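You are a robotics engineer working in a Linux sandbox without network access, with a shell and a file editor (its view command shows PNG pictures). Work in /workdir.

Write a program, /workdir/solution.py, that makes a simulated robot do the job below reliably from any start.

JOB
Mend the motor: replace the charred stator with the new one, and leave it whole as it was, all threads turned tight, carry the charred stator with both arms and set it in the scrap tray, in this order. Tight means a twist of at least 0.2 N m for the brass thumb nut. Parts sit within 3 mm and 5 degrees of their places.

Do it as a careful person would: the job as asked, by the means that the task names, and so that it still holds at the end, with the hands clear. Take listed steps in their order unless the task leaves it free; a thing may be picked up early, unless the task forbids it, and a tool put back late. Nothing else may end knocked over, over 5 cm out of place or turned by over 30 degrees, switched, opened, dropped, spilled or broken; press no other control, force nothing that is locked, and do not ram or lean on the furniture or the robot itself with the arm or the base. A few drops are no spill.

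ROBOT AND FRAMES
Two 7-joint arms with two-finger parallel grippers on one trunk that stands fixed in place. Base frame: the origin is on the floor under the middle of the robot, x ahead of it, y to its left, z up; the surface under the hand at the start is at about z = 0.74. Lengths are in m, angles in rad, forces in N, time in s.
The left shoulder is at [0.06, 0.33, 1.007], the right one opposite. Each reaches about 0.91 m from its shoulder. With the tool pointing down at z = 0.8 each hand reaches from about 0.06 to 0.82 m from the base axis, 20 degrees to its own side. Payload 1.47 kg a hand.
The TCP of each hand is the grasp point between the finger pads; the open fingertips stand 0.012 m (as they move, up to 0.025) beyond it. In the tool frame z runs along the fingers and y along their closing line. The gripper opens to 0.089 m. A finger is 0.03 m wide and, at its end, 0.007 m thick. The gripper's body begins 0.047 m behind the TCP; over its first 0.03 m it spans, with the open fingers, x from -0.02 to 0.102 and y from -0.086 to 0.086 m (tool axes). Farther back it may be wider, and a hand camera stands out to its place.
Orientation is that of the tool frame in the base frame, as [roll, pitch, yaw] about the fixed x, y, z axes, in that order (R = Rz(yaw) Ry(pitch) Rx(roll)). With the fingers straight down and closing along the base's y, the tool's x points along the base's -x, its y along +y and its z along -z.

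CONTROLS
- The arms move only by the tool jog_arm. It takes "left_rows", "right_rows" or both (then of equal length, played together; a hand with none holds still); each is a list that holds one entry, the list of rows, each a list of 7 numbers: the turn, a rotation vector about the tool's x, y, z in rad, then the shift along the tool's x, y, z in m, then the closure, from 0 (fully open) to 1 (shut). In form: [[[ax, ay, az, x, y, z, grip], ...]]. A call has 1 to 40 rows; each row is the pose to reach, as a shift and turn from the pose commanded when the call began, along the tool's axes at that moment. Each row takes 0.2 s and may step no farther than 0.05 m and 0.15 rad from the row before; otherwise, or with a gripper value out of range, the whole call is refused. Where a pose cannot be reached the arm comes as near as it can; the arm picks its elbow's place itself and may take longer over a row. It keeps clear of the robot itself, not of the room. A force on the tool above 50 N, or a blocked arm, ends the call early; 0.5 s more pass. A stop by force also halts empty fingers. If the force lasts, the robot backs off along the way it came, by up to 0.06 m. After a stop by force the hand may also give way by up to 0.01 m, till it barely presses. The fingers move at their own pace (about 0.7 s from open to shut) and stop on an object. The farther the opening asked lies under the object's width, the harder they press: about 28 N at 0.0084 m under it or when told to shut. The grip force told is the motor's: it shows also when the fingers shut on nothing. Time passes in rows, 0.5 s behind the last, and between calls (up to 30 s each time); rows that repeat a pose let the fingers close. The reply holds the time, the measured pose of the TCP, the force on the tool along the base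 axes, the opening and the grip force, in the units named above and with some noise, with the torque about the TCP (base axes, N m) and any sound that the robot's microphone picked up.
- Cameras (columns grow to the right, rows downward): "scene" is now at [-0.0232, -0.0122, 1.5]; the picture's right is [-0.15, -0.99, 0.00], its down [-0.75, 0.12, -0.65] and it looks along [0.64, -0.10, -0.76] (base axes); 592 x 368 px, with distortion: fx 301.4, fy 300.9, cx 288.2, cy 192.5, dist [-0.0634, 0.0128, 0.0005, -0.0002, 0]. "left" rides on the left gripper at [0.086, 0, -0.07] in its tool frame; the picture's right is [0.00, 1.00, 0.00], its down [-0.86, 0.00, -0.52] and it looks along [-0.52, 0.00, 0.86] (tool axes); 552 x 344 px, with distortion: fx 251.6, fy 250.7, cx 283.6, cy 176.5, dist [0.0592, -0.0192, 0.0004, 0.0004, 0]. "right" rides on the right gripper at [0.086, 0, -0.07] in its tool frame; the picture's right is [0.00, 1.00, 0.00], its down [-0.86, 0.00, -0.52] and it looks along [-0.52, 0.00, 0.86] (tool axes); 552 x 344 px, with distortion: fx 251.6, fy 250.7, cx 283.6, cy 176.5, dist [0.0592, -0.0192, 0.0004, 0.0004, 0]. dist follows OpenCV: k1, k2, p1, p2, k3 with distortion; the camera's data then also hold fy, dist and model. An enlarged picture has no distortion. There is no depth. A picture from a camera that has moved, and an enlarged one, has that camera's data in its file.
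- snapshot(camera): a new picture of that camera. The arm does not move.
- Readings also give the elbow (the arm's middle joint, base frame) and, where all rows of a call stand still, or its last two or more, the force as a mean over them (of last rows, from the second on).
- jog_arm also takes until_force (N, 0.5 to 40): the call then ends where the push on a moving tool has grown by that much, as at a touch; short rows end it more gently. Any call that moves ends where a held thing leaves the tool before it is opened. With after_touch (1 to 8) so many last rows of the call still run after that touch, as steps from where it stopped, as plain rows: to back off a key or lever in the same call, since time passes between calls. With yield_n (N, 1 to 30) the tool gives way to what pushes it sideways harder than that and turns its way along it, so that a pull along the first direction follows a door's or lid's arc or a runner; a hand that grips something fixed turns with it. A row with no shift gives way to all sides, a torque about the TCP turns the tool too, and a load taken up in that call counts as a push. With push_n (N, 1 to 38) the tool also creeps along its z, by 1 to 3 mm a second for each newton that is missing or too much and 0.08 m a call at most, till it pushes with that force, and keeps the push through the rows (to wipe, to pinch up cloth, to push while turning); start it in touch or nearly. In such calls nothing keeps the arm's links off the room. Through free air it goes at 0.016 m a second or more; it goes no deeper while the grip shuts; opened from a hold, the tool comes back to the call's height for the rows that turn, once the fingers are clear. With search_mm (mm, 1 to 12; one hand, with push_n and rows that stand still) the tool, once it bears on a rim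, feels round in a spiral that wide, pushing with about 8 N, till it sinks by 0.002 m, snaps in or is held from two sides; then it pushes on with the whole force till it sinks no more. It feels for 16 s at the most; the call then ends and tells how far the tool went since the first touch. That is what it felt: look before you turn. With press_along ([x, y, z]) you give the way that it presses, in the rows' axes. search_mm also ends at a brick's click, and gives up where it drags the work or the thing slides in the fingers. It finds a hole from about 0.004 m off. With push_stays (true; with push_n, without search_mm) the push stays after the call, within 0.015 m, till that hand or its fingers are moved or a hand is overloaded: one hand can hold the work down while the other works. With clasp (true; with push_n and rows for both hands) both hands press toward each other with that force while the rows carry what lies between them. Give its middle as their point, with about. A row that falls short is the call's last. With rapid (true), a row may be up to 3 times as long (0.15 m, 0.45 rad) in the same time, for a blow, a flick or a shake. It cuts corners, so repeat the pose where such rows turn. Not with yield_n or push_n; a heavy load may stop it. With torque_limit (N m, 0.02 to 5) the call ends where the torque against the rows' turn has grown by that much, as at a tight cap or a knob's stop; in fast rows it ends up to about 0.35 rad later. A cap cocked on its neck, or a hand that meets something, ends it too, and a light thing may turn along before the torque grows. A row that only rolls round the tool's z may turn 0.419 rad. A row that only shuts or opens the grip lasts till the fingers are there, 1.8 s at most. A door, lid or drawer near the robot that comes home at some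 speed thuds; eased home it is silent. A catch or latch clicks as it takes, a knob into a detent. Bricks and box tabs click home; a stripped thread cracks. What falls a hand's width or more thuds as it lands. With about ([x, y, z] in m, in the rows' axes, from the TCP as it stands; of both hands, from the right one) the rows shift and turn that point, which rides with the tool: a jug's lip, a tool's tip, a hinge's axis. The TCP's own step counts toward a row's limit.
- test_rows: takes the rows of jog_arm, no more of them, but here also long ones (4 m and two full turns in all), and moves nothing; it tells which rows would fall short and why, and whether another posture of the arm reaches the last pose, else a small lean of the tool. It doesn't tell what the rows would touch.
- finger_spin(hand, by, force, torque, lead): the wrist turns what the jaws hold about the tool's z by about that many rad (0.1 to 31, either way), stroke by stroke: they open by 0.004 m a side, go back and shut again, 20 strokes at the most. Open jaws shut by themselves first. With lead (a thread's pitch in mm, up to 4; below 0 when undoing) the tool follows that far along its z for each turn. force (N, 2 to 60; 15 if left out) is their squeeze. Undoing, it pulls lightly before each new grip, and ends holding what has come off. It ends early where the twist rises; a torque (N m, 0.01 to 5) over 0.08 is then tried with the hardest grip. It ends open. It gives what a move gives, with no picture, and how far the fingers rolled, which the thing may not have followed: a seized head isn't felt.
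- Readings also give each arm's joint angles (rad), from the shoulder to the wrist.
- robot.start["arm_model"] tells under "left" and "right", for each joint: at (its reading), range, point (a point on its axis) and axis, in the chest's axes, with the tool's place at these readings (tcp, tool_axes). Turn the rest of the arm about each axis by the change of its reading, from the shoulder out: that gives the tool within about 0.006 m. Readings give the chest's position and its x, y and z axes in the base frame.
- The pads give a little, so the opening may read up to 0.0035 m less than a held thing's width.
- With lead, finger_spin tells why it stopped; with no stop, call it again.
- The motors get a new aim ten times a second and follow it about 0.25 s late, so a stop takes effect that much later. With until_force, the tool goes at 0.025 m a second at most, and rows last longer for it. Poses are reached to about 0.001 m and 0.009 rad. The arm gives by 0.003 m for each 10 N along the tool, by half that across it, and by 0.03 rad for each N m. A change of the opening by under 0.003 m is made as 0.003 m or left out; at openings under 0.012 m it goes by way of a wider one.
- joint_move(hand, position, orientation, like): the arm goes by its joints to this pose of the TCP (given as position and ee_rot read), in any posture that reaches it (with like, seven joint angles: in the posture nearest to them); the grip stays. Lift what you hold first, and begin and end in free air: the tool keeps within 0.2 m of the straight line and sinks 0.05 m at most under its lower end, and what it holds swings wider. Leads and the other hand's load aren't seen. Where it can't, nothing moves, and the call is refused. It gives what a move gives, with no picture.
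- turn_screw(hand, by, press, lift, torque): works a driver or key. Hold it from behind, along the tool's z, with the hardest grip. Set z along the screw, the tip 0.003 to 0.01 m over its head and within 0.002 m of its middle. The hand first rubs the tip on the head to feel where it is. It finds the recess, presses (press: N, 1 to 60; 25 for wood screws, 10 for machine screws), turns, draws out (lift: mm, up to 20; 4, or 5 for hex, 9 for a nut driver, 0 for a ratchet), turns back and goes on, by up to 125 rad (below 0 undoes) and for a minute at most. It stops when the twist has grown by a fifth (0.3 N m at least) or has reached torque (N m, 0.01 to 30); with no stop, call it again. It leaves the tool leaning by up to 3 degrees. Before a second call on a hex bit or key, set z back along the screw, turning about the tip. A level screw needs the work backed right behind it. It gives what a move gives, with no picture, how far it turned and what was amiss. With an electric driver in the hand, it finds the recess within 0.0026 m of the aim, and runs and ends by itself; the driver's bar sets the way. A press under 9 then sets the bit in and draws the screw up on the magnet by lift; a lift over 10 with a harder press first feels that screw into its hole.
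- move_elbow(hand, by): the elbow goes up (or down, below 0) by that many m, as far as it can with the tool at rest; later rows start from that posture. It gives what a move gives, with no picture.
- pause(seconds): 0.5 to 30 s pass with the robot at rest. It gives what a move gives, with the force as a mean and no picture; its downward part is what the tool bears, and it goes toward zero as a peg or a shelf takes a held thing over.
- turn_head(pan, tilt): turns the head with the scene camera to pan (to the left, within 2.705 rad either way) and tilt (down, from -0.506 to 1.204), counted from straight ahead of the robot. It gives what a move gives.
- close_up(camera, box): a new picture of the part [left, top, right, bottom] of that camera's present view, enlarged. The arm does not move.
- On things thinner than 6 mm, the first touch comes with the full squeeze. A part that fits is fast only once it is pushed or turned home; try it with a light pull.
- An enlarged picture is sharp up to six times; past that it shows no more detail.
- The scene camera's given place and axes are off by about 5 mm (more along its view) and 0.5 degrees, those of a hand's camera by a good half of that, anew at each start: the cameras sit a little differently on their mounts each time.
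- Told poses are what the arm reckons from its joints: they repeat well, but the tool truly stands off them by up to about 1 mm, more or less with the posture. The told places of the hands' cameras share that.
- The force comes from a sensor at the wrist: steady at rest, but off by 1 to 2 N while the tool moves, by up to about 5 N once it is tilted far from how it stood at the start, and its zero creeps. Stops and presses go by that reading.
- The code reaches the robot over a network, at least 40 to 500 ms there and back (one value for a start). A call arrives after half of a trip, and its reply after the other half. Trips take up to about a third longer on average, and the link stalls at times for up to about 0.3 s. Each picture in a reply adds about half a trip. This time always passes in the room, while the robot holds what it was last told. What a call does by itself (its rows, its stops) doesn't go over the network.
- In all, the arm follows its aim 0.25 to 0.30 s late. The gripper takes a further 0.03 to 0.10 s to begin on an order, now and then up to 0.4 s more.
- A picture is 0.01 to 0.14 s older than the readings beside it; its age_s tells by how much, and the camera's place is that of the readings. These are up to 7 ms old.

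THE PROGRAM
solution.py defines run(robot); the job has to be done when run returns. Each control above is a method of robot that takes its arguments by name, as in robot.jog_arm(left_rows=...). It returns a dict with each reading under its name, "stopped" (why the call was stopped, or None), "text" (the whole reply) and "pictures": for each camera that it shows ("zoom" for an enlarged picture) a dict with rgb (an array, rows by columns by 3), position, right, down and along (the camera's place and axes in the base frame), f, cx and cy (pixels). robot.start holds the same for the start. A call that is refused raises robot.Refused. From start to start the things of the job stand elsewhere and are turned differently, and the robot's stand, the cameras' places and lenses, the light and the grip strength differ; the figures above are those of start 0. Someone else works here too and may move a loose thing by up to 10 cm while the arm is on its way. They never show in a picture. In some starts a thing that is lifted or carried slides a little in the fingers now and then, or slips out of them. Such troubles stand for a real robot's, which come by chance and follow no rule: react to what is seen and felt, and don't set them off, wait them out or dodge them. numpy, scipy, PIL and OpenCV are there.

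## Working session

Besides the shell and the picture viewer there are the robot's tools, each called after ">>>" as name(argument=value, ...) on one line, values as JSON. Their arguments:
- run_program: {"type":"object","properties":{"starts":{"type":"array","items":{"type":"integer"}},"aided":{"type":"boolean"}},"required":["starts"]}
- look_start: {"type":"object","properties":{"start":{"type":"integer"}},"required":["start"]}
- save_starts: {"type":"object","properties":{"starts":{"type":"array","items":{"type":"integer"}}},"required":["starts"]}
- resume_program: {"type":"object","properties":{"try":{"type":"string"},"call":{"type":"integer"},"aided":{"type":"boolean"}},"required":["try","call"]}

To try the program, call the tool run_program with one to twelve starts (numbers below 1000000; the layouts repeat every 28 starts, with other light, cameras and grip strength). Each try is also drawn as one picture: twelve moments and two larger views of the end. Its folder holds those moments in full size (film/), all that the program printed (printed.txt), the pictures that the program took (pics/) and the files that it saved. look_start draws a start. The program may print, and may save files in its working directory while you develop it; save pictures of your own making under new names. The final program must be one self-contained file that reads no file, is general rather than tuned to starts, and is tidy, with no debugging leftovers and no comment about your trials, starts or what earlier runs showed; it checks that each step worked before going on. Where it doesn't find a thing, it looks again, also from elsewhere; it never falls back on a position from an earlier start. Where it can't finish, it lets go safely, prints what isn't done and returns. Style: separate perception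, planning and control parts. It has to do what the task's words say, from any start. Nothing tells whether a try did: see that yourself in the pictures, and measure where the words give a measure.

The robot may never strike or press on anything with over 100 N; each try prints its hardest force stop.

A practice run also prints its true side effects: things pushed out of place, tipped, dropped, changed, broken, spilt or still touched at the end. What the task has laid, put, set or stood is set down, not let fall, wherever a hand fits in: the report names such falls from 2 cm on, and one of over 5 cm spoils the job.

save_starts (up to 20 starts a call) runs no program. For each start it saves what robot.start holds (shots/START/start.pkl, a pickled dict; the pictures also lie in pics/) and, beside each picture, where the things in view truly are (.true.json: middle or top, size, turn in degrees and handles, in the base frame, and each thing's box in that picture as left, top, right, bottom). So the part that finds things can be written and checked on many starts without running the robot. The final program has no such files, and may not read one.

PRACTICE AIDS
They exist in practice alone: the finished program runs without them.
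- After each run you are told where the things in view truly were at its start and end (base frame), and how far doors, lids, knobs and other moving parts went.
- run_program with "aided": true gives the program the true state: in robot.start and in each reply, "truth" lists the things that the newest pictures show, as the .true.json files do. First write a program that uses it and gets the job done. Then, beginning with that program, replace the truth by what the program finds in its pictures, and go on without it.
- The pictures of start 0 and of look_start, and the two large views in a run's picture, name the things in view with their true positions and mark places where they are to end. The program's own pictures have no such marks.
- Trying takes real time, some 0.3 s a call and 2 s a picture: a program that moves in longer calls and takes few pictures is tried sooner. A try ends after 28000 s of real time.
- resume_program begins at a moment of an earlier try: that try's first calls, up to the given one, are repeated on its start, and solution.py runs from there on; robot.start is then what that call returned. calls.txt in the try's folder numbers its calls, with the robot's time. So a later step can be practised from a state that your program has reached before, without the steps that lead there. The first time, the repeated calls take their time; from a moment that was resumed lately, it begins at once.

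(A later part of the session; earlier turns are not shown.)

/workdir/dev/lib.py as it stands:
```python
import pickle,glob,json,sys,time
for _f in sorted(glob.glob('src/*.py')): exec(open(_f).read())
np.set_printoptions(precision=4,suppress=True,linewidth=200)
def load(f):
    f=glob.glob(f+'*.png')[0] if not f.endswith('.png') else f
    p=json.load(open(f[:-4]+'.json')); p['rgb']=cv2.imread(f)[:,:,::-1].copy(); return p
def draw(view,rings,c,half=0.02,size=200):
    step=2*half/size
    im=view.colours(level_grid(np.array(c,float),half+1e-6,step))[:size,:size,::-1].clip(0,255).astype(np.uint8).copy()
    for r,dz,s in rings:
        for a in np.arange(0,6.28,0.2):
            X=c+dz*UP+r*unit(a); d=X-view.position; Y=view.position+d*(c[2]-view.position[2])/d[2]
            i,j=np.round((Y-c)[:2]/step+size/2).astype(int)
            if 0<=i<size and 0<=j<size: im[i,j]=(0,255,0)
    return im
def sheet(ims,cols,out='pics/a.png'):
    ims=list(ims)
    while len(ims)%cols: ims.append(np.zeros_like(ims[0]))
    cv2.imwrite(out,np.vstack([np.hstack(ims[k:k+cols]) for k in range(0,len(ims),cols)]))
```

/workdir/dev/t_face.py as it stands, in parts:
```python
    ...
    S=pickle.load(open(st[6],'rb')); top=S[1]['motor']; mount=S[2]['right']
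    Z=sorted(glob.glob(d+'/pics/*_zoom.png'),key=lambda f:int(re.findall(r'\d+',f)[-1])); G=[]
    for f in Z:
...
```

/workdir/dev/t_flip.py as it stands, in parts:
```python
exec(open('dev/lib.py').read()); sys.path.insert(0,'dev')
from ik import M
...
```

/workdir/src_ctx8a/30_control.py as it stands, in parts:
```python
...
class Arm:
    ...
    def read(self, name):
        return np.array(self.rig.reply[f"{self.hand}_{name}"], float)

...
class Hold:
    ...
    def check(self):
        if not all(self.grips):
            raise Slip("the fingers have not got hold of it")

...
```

```bash
cd /workdir && cat > dev/check.py <<'E'
import sys,glob,cv2,re,json,numpy as np
exec(open('dev/lib.py').read())
ims=[]
for d in sorted(glob.glob(f'runs/{sys.argv[1]}_start*')):
    Z=sorted(int(re.search(r'(\d+)_zoom',f)[1]) for f in glob.glob(d+'/pics/*_zoom.png'))
    T=[k for k in range(len(Z)-2) if Z[k+2]==Z[k]+2]
    a=cv2.imread(glob.glob(d+f'/pics/*{Z[T[-1]-1]}_zoom.png')[0]) if T else np.zeros((344,552,3),np.uint8)
    a=cv2.resize(a[:,104:448],(150,150),interpolation=cv2.INTER_AREA)
    e=cv2.imread(sorted(glob.glob(d+'/film/*.png'))[-1]); h,w=e.shape[:2]; e=cv2.resize(e[int(.28*h):int(.68*h),int(.24*w):int(.76*w)],(312,150),interpolation=cv2.INTER_CUBIC)
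    im=np.hstack([a,e]); cv2.putText(im,d.split('start')[1],(152,14),0,.5,(0,255,255)); ims.append(im)
sheet(ims,3,'pics/check.png')
E
python3 dev/check.py 041
```

```text
(no output)
```

View /workdir/pics/check.png

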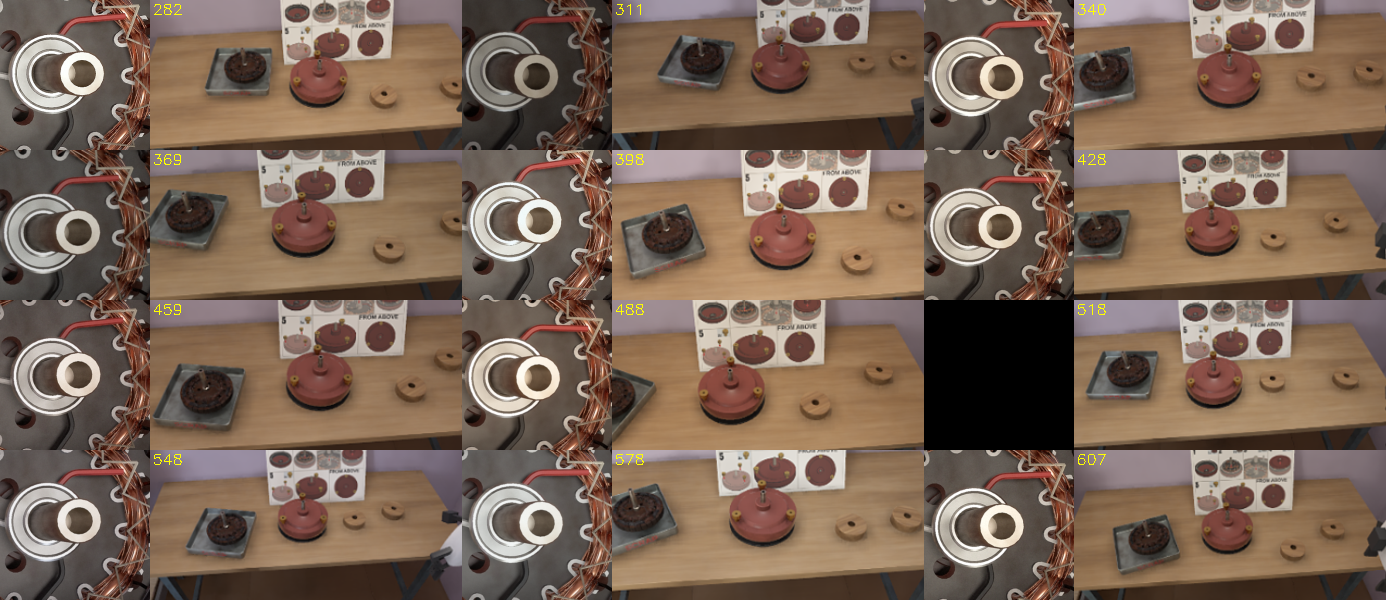

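```bash
cd /workdir && ls runs/041_start518/pics | grep png | wc -l; ls runs/041_start518/pics | grep png | sort -n | tail -70 | sed 's/.png//' | tr '\n' ' '; echo; ls runs/041_start311/pics | grep png | sort -n | sed 's/.png//' | tr '\n' ' '; echo; grep -v -E 'jog_arm$|close_up$|snapshot$' runs/041_start311/calls.txt | head -20 | tr '\n' ';'
```

```text
122
413_zoom 415_zoom 419_zoom 421_zoom 428_zoom 430_zoom 432_zoom 434_zoom 436_zoom 438_zoom 440_zoom 485_zoom 487_zoom 491_zoom 493_zoom 495_zoom 497_zoom 554_zoom 556_zoom 563_zoom 565_zoom 567_zoom 578_zoom 580_zoom 582_zoom 584_zoom 586_zoom 588_zoom 590_zoom 592_zoom 594_zoom 619_zoom 621_zoom 625_zoom 627_zoom 629_zoom 630_zoom 632_zoom 634_zoom 636_zoom 637_left 648_left 673_zoom 675_zoom 679_zoom 681_zoom 683_zoom 685_zoom 989_zoom 991_zoom 995_zoom 997_zoom 999_zoom 1001_zoom 1184_zoom 1186_zoom 1190_zoom 1192_zoom 1194_zoom 1196_zoom 1407_zoom 1409_zoom 1413_left 1415_zoom 1417_zoom 1460_left 1462_zoom 1464_zoom 1479_left 1481_left 
000_left 000_right 000_scene 003_scene 007_right 010_zoom 012_zoom 014_right 017_right 019_right 022_right 024_right 027_right 029_zoom 032_zoom 034_right 037_zoom 039_zoom 045_zoom 047_zoom 049_left 052_left 054_left 057_left 059_left 062_left 064_zoom 067_zoom 069_left 083_left 085_left 090_zoom 093_zoom 220_zoom 222_zoom 224_zoom 226_zoom 274_zoom 276_zoom 278_zoom 280_right 282_zoom 284_zoom 287_zoom 289_zoom 291_zoom 293_zoom 316_zoom 318_zoom 320_zoom 322_zoom 373_zoom 375_zoom 380_left 382_zoom 384_zoom 402_zoom 404_zoom 408_zoom 410_zoom 427_zoom 429_zoom 431_zoom 433_zoom 435_zoom 437_zoom 439_zoom 441_zoom 443_zoom 446_zoom 448_zoom 450_zoom 452_zoom 500_zoom 502_zoom 505_zoom 507_zoom 509_zoom 511_zoom 530_zoom 532_zoom 588_zoom 590_zoom 592_zoom 594_zoom 597_zoom 613_zoom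 615_zoom 617_zoom 630_zoom 632_zoom 635_zoom 637_zoom 639_zoom 641_zoom 643_zoom 645_zoom 647_zoom 682_zoom 684_zoom 688_zoom 690_zoom 692_zoom 693_zoom 694_zoom 696_zoom 698_zoom 699_left 713_left 724_left 738_zoom 740_zoom 744_zoom 746_zoom 748_zoom 750_zoom 972_zoom 974_zoom 976_zoom 978_zoom 980_zoom 982_zoom 1133_zoom 1135_zoom 1137_zoom 1140_zoom 1142_zoom 1144_zoom 1304_zoom 1306_zoom 1310_left 1312_zoom 1314_zoom 1355_left 1357_zoom 1359_zoom 1372_left 1374_left 1380_zoom 1382_zoom 1392_zoom 1394_zoom 
2 4.5 s turn_head;269 557.0 s move_elbow;270 558.9 s joint_move;1079 1985.6 s move_elbow;1080 1988.5 s joint_move;1306 2366.4 s move_elbow;1307 2369.0 s joint_move;
```

```bash
cd /workdir && python3 - <<'E'
exec(open('dev/lib.py').read())
ims=[]
for r,names in (('518',['627_zoom']),('311',['274_zoom','276_zoom','278_zoom','280_right','282_zoom','284_zoom','316_zoom'])):
    for n in names:
        a=cv2.resize(cv2.imread(f'runs/041_start{r}/pics/{n}.png'),(276,172),interpolation=cv2.INTER_AREA); cv2.putText(a,r+' '+n,(3,14),0,.5,(0,255,255)); ims.append(a)
sheet(ims,4,'pics/check.png')
E
```

```text
(no output)
```

View /workdir/pics/check.png

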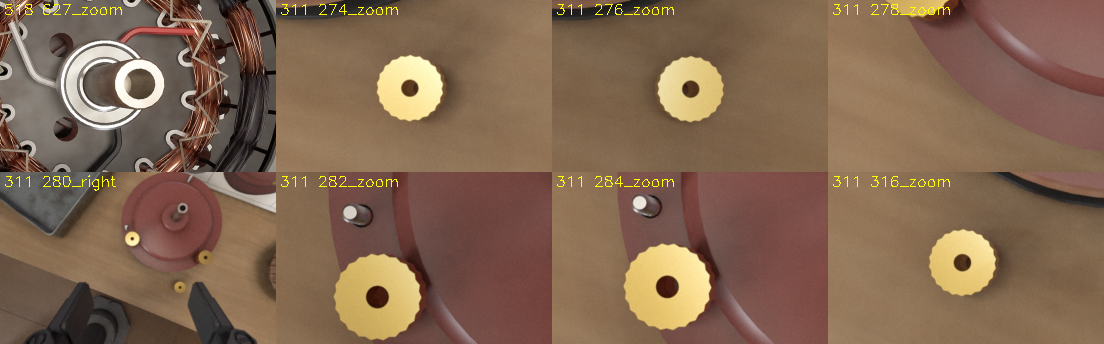

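```bash
cd /workdir
cmp solution.py dev/final_041.py
```

```text
(no output)
```

>>> run_program(starts=[720,749,778,807,812,841,875,906,937,969,1004,1034], aided=false)

```text
start 720: the program ran to its end; ended at 2310 s after 1283 calls; force stops 0; side effects: none; picture: runs/042_start720/film.png
truly, at the start (base frame, m): new stator middle [0.565, -0.254, 0.814], turned -117.0 degrees; maroon top cover middle [0.655, 0.02, 0.811], turned -90.0 degrees; brass thumb nut middle [0.742, 0.02, 0.811], turned -90.0 degrees; brass thumb nut middle [0.611, 0.096, 0.811], turned -90.0 degrees; brass thumb nut middle [0.611, -0.056, 0.811], turned -90.0 degrees; charred stator middle [0.655, 0.02, 0.805], turned -90.0 degrees; scrap top [0.731, 0.377, 0.744], turned -94.0 degrees; scrap tray middle [0.731, 0.377, 0.757], turned -94.0 degrees; maroon motor housing middle [0.655, 0.02, 0.775], turned -90.0 degrees
truly, at the end (base frame, m): new stator middle [0.651, 0.023, 0.805], turned -90.0 degrees; maroon top cover middle [0.651, 0.023, 0.811], turned -90.0 degrees; brass thumb nut middle [0.739, 0.023, 0.811], turned -2.0 degrees; brass thumb nut middle [0.608, 0.099, 0.811], turned -27.0 degrees; brass thumb nut middle [0.608, -0.053, 0.811], turned -125.0 degrees; charred stator middle [0.721, 0.347, 0.804], turned -114.0 degrees; scrap top [0.724, 0.367, 0.744], turned -95.0 degrees; round stator block middle [0.565, -0.254, 0.755], turned -117.0 degrees
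Trying again, as stopped in row 2 (left hand): the held thing left the tool.
Nut 1 takes a twist of 0.35 N m.
Nut 2 takes a twist of 0.38 N m.
Trying again, as stopped in row 5 (right hand): the held thing left the tool.
Nut 3 takes a twist of 0.39 N m.
The motor is mended and the charred stator is in the scrap tray.

start 749: the program ran to its end; ended at 1998 s after 1139 calls; force stops 0; side effects: none; picture: runs/042_start749/film.png
truly, at the start (base frame, m): new stator middle [0.675, -0.286, 0.814], turned -81.0 degrees; maroon top cover middle [0.705, -0.08, 0.811], turned -90.0 degrees; brass thumb nut middle [0.793, -0.08, 0.811], turned -90.0 degrees; brass thumb nut middle [0.661, -0.004, 0.811], turned -90.0 degrees; brass thumb nut middle [0.661, -0.156, 0.811], turned -90.0 degrees; charred stator middle [0.705, -0.08, 0.805], turned -90.0 degrees; scrap top [0.718, 0.22, 0.744], turned -105.0 degrees; round stator block middle [0.675, -0.286, 0.755], turned -81.0 degrees; scrap tray middle [0.718, 0.22, 0.757], turned -105.0 degrees; maroon motor housing middle [0.705, -0.08, 0.775], turned -90.0 degrees
truly, at the end (base frame, m): new stator middle [0.702, -0.081, 0.805], turned -94.0 degrees; maroon top cover middle [0.703, -0.082, 0.811], turned -94.0 degrees; brass thumb nut middle [0.789, -0.088, 0.811], turned -61.0 degrees; brass thumb nut middle [0.664, -0.002, 0.811], turned -121.0 degrees; brass thumb nut middle [0.653, -0.154, 0.811], turned 25.0 degrees; charred stator middle [0.714, 0.2, 0.804], turned -115.0 degrees; scrap top [0.718, 0.22, 0.744], turned -105.0 degrees
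Nut 1 takes a twist of 0.44 N m.
Nut 2 takes a twist of 0.39 N m.
Nut 3 takes a twist of 0.40 N m.
The motor is mended and the charred stator is in the scrap tray.

start 778: the program ran to its end; ended at 1883 s after 1150 calls; force stops 0; side effects: none; picture: runs/042_start778/film.png
truly, at the start (base frame, m): new stator middle [0.606, -0.263, 0.814], turned -75.0 degrees; maroon top cover middle [0.655, -0.03, 0.811], turned -90.0 degrees; brass thumb nut middle [0.743, -0.03, 0.811], turned -90.0 degrees; brass thumb nut middle [0.611, 0.046, 0.811], turned -90.0 degrees; brass thumb nut middle [0.611, -0.106, 0.811], turned -90.0 degrees; charred stator middle [0.655, -0.03, 0.805], turned -90.0 degrees; scrap top [0.641, 0.324, 0.744], turned -116.0 degrees; round stator block middle [0.606, -0.263, 0.755], turned -75.0 degrees; maroon motor housing middle [0.655, -0.03, 0.775], turned -90.0 degrees; scrap tray middle [0.641, 0.324, 0.757], turned -116.0 degrees
truly, at the end (base frame, m): new stator middle [0.651, -0.03, 0.805], turned -92.0 degrees; maroon top cover middle [0.652, -0.031, 0.811], turned -92.0 degrees; brass thumb nut middle [0.738, -0.034, 0.811], turned -93.0 degrees; brass thumb nut middle [0.61, 0.047, 0.811], turned 127.0 degrees; brass thumb nut middle [0.604, -0.104, 0.811], turned -103.0 degrees; charred stator middle [0.633, 0.308, 0.804], turned -116.0 degrees; scrap top [0.641, 0.324, 0.744], turned -116.0 degrees; round stator block middle [0.606, -0.263, 0.755], turned -75.0 degrees
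Nut 1 takes a twist of 0.34 N m.
Nut 2 takes a twist of 0.33 N m.
Nut 3 takes a twist of 0.33 N m.
The motor is mended and the charred stator is in the scrap tray.

start 807: the program ran to its end; ended at 2354 s after 1259 calls; force stops 0; side effects: none; picture: runs/042_start807/film.png
truly, at the start (base frame, m): new stator middle [0.604, -0.349, 0.814], turned -79.0 degrees; maroon top cover middle [0.705, -0.08, 0.811], turned -90.0 degrees; brass thumb nut middle [0.793, -0.08, 0.811], turned -90.0 degrees; brass thumb nut middle [0.661, -0.004, 0.811], turned -90.0 degrees; brass thumb nut middle [0.661, -0.156, 0.811], turned -90.0 degrees; charred stator middle [0.705, -0.08, 0.805], turned -90.0 degrees; scrap top [0.754, 0.295, 0.744], turned -95.0 degrees
truly, at the end (base frame, m): new stator middle [0.704, -0.081, 0.805], turned -94.0 degrees; maroon top cover middle [0.704, -0.081, 0.811], turned -94.0 degrees; brass thumb nut middle [0.791, -0.087, 0.811], turned 57.0 degrees; brass thumb nut middle [0.665, -0.003, 0.811], turned -150.0 degrees; brass thumb nut middle [0.655, -0.154, 0.811], turned 141.0 degrees; charred stator middle [0.753, 0.278, 0.804], turned -126.0 degrees; scrap top [0.753, 0.296, 0.744], turned -95.0 degrees; round stator block middle [0.593, -0.344, 0.755], turned -79.0 degrees
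Nut 1 takes a twist of 0.31 N m.
Nut 2 takes a twist of 0.32 N m.
Nut 3 takes a twist of 0.32 N m.
The motor is mended and the charred stator is in the scrap tray.

start 812: the program ran to its end; ended at 2092 s after 1316 calls; force stops 0; side effects: none; picture: runs/042_start812/film.png
truly, at the start (base frame, m): new stator middle [0.578, -0.356, 0.814], turned -82.0 degrees; maroon top cover middle [0.605, -0.08, 0.811], turned -90.0 degrees; brass thumb nut middle [0.693, -0.08, 0.811], turned -90.0 degrees; brass thumb nut middle [0.561, -0.004, 0.811], turned -90.0 degrees; brass thumb nut middle [0.561, -0.156, 0.811], turned -90.0 degrees; charred stator middle [0.605, -0.08, 0.805], turned -90.0 degrees; scrap top [0.59, 0.205, 0.744], turned -94.0 degrees; scrap tray middle [0.59, 0.205, 0.757], turned -94.0 degrees; round stator block middle [0.578, -0.356, 0.755], turned -82.0 degrees; maroon motor housing middle [0.605, -0.08, 0.775], turned -90.0 degrees
truly, at the end (base frame, m): new stator middle [0.604, -0.08, 0.805], turned -92.0 degrees; maroon top cover middle [0.604, -0.08, 0.811], turned -89.0 degrees; brass thumb nut middle [0.692, -0.079, 0.811], turned 0.0 degrees; brass thumb nut middle [0.56, -0.004, 0.811], turned 47.0 degrees; brass thumb nut middle [0.561, -0.156, 0.811], turned -120.0 degrees; charred stator middle [0.591, 0.185, 0.804], turned -89.0 degrees; scrap top [0.59, 0.205, 0.744], turned -94.0 degrees; round stator block middle [0.578, -0.356, 0.755], turned -82.0 degrees
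Nut 1 takes a twist of 0.28 N m.
Nut 2 takes a twist of 0.26 N m.
Nut 3 takes a twist of 0.26 N m.
The motor is mended and the charred stator is in the scrap tray.

start 841: the program ran to its end; ended at 2208 s after 1188 calls; force stops 0; side effects: none; picture: runs/042_start841/film.png
truly, at the start (base frame, m): new stator middle [0.542, -0.268, 0.814], turned -114.0 degrees; maroon top cover middle [0.655, -0.03, 0.811], turned -90.0 degrees; brass thumb nut middle [0.743, -0.03, 0.811], turned -90.0 degrees; brass thumb nut middle [0.611, 0.046, 0.811], turned -90.0 degrees; brass thumb nut middle [0.611, -0.106, 0.811], turned -90.0 degrees; charred stator middle [0.655, -0.03, 0.805], turned -90.0 degrees; scrap top [0.684, 0.278, 0.744], turned -121.0 degrees; round stator block middle [0.542, -0.268, 0.755], turned -114.0 degrees; maroon motor housing middle [0.655, -0.03, 0.775], turned -90.0 degrees
truly, at the end (base frame, m): new stator middle [0.653, -0.03, 0.805], turned -91.0 degrees; maroon top cover middle [0.653, -0.03, 0.811], turned -91.0 degrees; brass thumb nut middle [0.741, -0.032, 0.811], turned -92.0 degrees; brass thumb nut middle [0.611, 0.046, 0.811], turned 25.0 degrees; brass thumb nut middle [0.608, -0.105, 0.811], turned -148.0 degrees; charred stator middle [0.673, 0.261, 0.804], turned -115.0 degrees; scrap top [0.684, 0.278, 0.744], turned -121.0 degrees; round stator block middle [0.542, -0.268, 0.755], turned -114.0 degrees
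Nut 1 takes a twist of 0.33 N m.
Nut 2 takes a twist of 0.36 N m.
Nut 3 takes a twist of 0.33 N m.
The motor is mended and the charred stator is in the scrap tray.

start 875: the program ran to its end; ended at 2336 s after 1196 calls; force stops 0; side effects: none; picture: runs/042_start875/film.png
truly, at the start (base frame, m): new stator middle [0.648, -0.247, 0.814], turned -73.0 degrees; maroon top cover middle [0.705, -0.03, 0.811], turned -90.0 degrees; brass thumb nut middle [0.793, -0.03, 0.811], turned -90.0 degrees; brass thumb nut middle [0.661, 0.046, 0.811], turned -90.0 degrees; brass thumb nut middle [0.661, -0.106, 0.811], turned -90.0 degrees; charred stator middle [0.705, -0.03, 0.805], turned -90.0 degrees; scrap top [0.734, 0.317, 0.744], turned -103.0 degrees; round stator block middle [0.648, -0.247, 0.755], turned -73.0 degrees; maroon motor housing middle [0.705, -0.03, 0.775], turned -90.0 degrees
truly, at the end (base frame, m): new stator middle [0.707, -0.031, 0.805], turned -93.0 degrees; maroon top cover middle [0.708, -0.031, 0.811], turned -93.0 degrees; brass thumb nut middle [0.794, -0.036, 0.811], turned -110.0 degrees; brass thumb nut middle [0.667, 0.048, 0.811], turned 32.0 degrees; brass thumb nut middle [0.658, -0.104, 0.811], turned -90.0 degrees; charred stator middle [0.725, 0.292, 0.804], turned -114.0 degrees; scrap top [0.73, 0.311, 0.744], turned -104.0 degrees
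Nut 1 takes a twist of 0.42 N m.
Nut 2 takes a twist of 0.37 N m.
Nut 3 takes a twist of 0.36 N m.
The motor is mended and the charred stator is in the scrap tray.

start 906: the program ran to its end; ended at 1910 s after 1153 calls; force stops 0; side effects: none; picture: runs/042_start906/film.png
truly, at the start (base frame, m): new stator middle [0.707, -0.435, 0.814], turned -106.0 degrees; maroon top cover middle [0.705, -0.18, 0.811], turned -90.0 degrees; brass thumb nut middle [0.793, -0.18, 0.811], turned -90.0 degrees; brass thumb nut middle [0.661, -0.104, 0.811], turned -90.0 degrees; brass thumb nut middle [0.661, -0.256, 0.811], turned -90.0 degrees; charred stator middle [0.705, -0.18, 0.805], turned -90.0 degrees; scrap top [0.792, 0.249, 0.744], turned -63.0 degrees; maroon motor housing middle [0.705, -0.18, 0.775], turned -90.0 degrees; round stator block middle [0.707, -0.435, 0.755], turned -106.0 degrees; motor leaflet middle [0.921, -0.324, 0.873], turned -90.0 degrees; round stator block middle [0.627, -0.607, 0.755], turned -62.0 degrees
truly, at the end (base frame, m): new stator middle [0.702, -0.18, 0.805], turned -92.0 degrees; maroon top cover middle [0.703, -0.18, 0.811], turned -91.0 degrees; brass thumb nut middle [0.79, -0.182, 0.811], turned -76.0 degrees; brass thumb nut middle [0.66, -0.103, 0.811], turned -60.0 degrees; brass thumb nut middle [0.656, -0.255, 0.811], turned 130.0 degrees; charred stator middle [0.796, 0.228, 0.804], turned -118.0 degrees; scrap top [0.788, 0.246, 0.744], turned -63.0 degrees; drying oven timer dial middle [0.572, 0.609, 1.066], turned to 0.0 degrees (shut 0.0, open 270.0)
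truly, parts that move: drying oven timer dial turns from 0 (shut) to 270 (open) degrees: 0 at the start, 0 to 0 on the way, 0 at the end
Nut 1 takes a twist of 0.39 N m.
Nut 2 takes a twist of 0.41 N m.
Nut 3 takes a twist of 0.41 N m.
The motor is mended and the charred stator is in the scrap tray.

start 937: the program ran to its end; ended at 2163 s after 1255 calls; force stops 0; side effects: none; picture: runs/042_start937/film.png
truly, at the start (base frame, m): new stator middle [0.618, -0.384, 0.814], turned -85.0 degrees; maroon top cover middle [0.655, -0.13, 0.811], turned -90.0 degrees; brass thumb nut middle [0.743, -0.13, 0.811], turned -90.0 degrees; brass thumb nut middle [0.611, -0.054, 0.811], turned -90.0 degrees; brass thumb nut middle [0.611, -0.206, 0.811], turned -90.0 degrees; charred stator middle [0.655, -0.13, 0.805], turned -90.0 degrees; scrap top [0.713, 0.22, 0.744], turned -80.0 degrees; round stator block middle [0.618, -0.384, 0.755], turned -85.0 degrees; maroon motor housing middle [0.655, -0.13, 0.775], turned -90.0 degrees; round stator block middle [0.615, -0.56, 0.755], turned -76.0 degrees
truly, at the end (base frame, m): new stator middle [0.654, -0.13, 0.805], turned -92.0 degrees; maroon top cover middle [0.655, -0.131, 0.811], turned -90.0 degrees; brass thumb nut middle [0.742, -0.131, 0.811], turned -33.0 degrees; brass thumb nut middle [0.612, -0.054, 0.811], turned 174.0 degrees; brass thumb nut middle [0.61, -0.206, 0.811], turned 180.0 degrees; charred stator middle [0.698, 0.2, 0.804], turned -105.0 degrees; scrap top [0.693, 0.217, 0.744], turned -80.0 degrees; round stator block middle [0.617, -0.382, 0.755], turned -85.0 degrees
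Nut 1 takes a twist of 0.32 N m.
Nut 2 takes a twist of 0.28 N m.
Nut 3 takes a twist of 0.32 N m.
The motor is mended and the charred stator is in the scrap tray.

start 969: the program ran to its end; ended at 2453 s after 1282 calls; force stops 0; side effects: none; picture: runs/042_start969/film.png
truly, at the start (base frame, m): new stator middle [0.735, -0.35, 0.814], turned -95.0 degrees; maroon top cover middle [0.705, -0.13, 0.811], turned -90.0 degrees; brass thumb nut middle [0.793, -0.13, 0.811], turned -90.0 degrees; brass thumb nut middle [0.661, -0.054, 0.811], turned -90.0 degrees; brass thumb nut middle [0.661, -0.206, 0.811], turned -90.0 degrees; charred stator middle [0.705, -0.13, 0.805], turned -90.0 degrees; scrap top [0.8, 0.166, 0.744], turned -72.0 degrees; maroon motor housing middle [0.705, -0.13, 0.775], turned -90.0 degrees; scrap tray middle [0.8, 0.166, 0.757], turned -72.0 degrees
truly, at the end (base frame, m): new stator middle [0.703, -0.132, 0.805], turned -94.0 degrees; maroon top cover middle [0.703, -0.133, 0.811], turned -93.0 degrees; brass thumb nut middle [0.79, -0.137, 0.811], turned -63.0 degrees; brass thumb nut middle [0.664, -0.054, 0.811], turned 128.0 degrees; brass thumb nut middle [0.655, -0.205, 0.811], turned 145.0 degrees; charred stator middle [0.8, 0.139, 0.804], turned -112.0 degrees; scrap top [0.795, 0.158, 0.744], turned -73.0 degrees; drying oven timer dial middle [0.572, 0.659, 1.066], turned to 0.0 degrees (shut 0.0, open 270.0)
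truly, parts that move: drying oven timer dial turns from 0 (shut) to 270 (open) degrees: 0 at the start, 0 to 0 on the way, 0 at the end
Trying again, as stopped in row 6 (right hand): the held thing left the tool.
Nut 1 takes a twist of 0.36 N m.
Nut 2 takes a twist of 0.37 N m.
Nut 3 takes a twist of 0.38 N m.
The motor is mended and the charred stator is in the scrap tray.

start 1004: the program ran to its end; ended at 2219 s after 1233 calls; force stops 0; side effects: none; picture: runs/042_start1004/film.png
truly, at the start (base frame, m): new stator middle [0.734, -0.413, 0.814], turned -88.0 degrees; maroon top cover middle [0.705, -0.18, 0.811], turned -90.0 degrees; brass thumb nut middle [0.793, -0.18, 0.811], turned -90.0 degrees; brass thumb nut middle [0.661, -0.104, 0.811], turned -90.0 degrees; brass thumb nut middle [0.661, -0.256, 0.811], turned -90.0 degrees; charred stator middle [0.705, -0.18, 0.805], turned -90.0 degrees; scrap top [0.73, 0.123, 0.744], turned -91.0 degrees; maroon motor housing middle [0.705, -0.18, 0.775], turned -90.0 degrees
truly, at the end (base frame, m): new stator middle [0.702, -0.18, 0.805], turned -89.0 degrees; maroon top cover middle [0.703, -0.181, 0.811], turned -91.0 degrees; brass thumb nut middle [0.79, -0.183, 0.811], turned -16.0 degrees; brass thumb nut middle [0.661, -0.103, 0.811], turned 19.0 degrees; brass thumb nut middle [0.656, -0.255, 0.811], turned -102.0 degrees; charred stator middle [0.731, 0.105, 0.804], turned -106.0 degrees; scrap top [0.73, 0.123, 0.744], turned -91.0 degrees; drying oven timer dial middle [0.572, 0.609, 1.066], turned to 0.0 degrees (shut 0.0, open 270.0)
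truly, parts that move: drying oven timer dial turns from 0 (shut) to 270 (open) degrees: 0 at the start, 0 to 0 on the way, 0 at the end
Trying again, as stopped in row 5 (right hand): the held thing left the tool.
Nut 1 takes a twist of 0.32 N m.
Nut 2 takes a twist of 0.34 N m.
Nut 3 takes a twist of 0.34 N m.
The motor is mended and the charred stator is in the scrap tray.

start 1034: the program ran to its end; ended at 1896 s after 1156 calls; force stops 0; side effects: none; picture: runs/042_start1034/film.png
truly, at the start (base frame, m): new stator middle [0.643, -0.315, 0.814], turned -119.0 degrees; maroon top cover middle [0.655, -0.03, 0.811], turned -90.0 degrees; brass thumb nut middle [0.743, -0.03, 0.811], turned -90.0 degrees; brass thumb nut middle [0.611, 0.046, 0.811], turned -90.0 degrees; brass thumb nut middle [0.611, -0.106, 0.811], turned -90.0 degrees; charred stator middle [0.655, -0.03, 0.805], turned -90.0 degrees; scrap top [0.65, 0.243, 0.744], turned -102.0 degrees; round stator block middle [0.643, -0.315, 0.755], turned -119.0 degrees; maroon motor housing middle [0.655, -0.03, 0.775], turned -90.0 degrees
truly, at the end (base frame, m): new stator middle [0.652, -0.03, 0.805], turned -95.0 degrees; maroon top cover middle [0.652, -0.031, 0.811], turned -93.0 degrees; brass thumb nut middle [0.739, -0.035, 0.811], turned -55.0 degrees; brass thumb nut middle [0.612, 0.047, 0.811], turned 123.0 degrees; brass thumb nut middle [0.604, -0.104, 0.811], turned -147.0 degrees; charred stator middle [0.65, 0.241, 0.804], turned -116.0 degrees; scrap top [0.655, 0.262, 0.744], turned -102.0 degrees
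Nut 1 takes a twist of 0.35 N m.
Nut 2 takes a twist of 0.38 N m.
Nut 3 takes a twist of 0.40 N m.
The motor is mended and the charred stator is in the scrap tray.
```

```bash
cd /workdir
sed -i 's/T=\[k for k in range(len(Z)-2) if Z\[k+2\]==Z\[k\]+2\]/T=[k for k in range(len(Z)-2) if Z[k+1]==Z[k]+1 and Z[k-1]!=Z[k]-1]/' dev/check.py; python3 dev/check.py 042
```

```text
(no output)
```

View /workdir/pics/check.png

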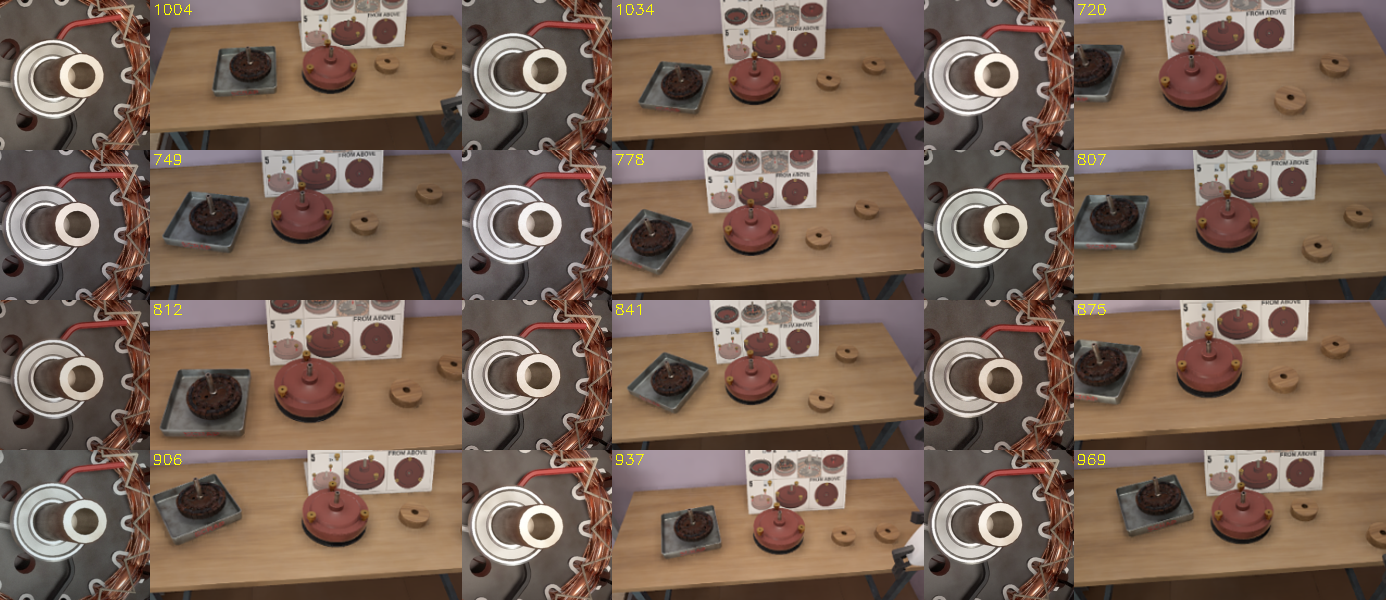

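```bash
cd /workdir && cmp solution.py dev/final_041.py && echo same && python3 -m py_compile solution.py && echo compiles && wc -l solution.py && grep -nE "open\(|truth|pickle|imwrite|np\.save|np\.load|\.save\(|import " solution.py; grep -niE "#.*(start [0-9]|trial|run [0-9]|earlier run|debug)" solution.py; ls
```

```text
same
compiles
2218 solution.py
8:from contextlib import suppress
9:from dataclasses import dataclass, replace
10:from itertools import product
12:import cv2
13:import numpy as np
14:from scipy.optimize import least_squares
15:from scipy.spatial.transform import Rotation
__pycache__
dev
mk.sh
mont.py
pics
runs
shots
solution.py
src
src_ctx5
src_ctx6a
src_ctx7a
src_ctx8a
start0
summ.py
```

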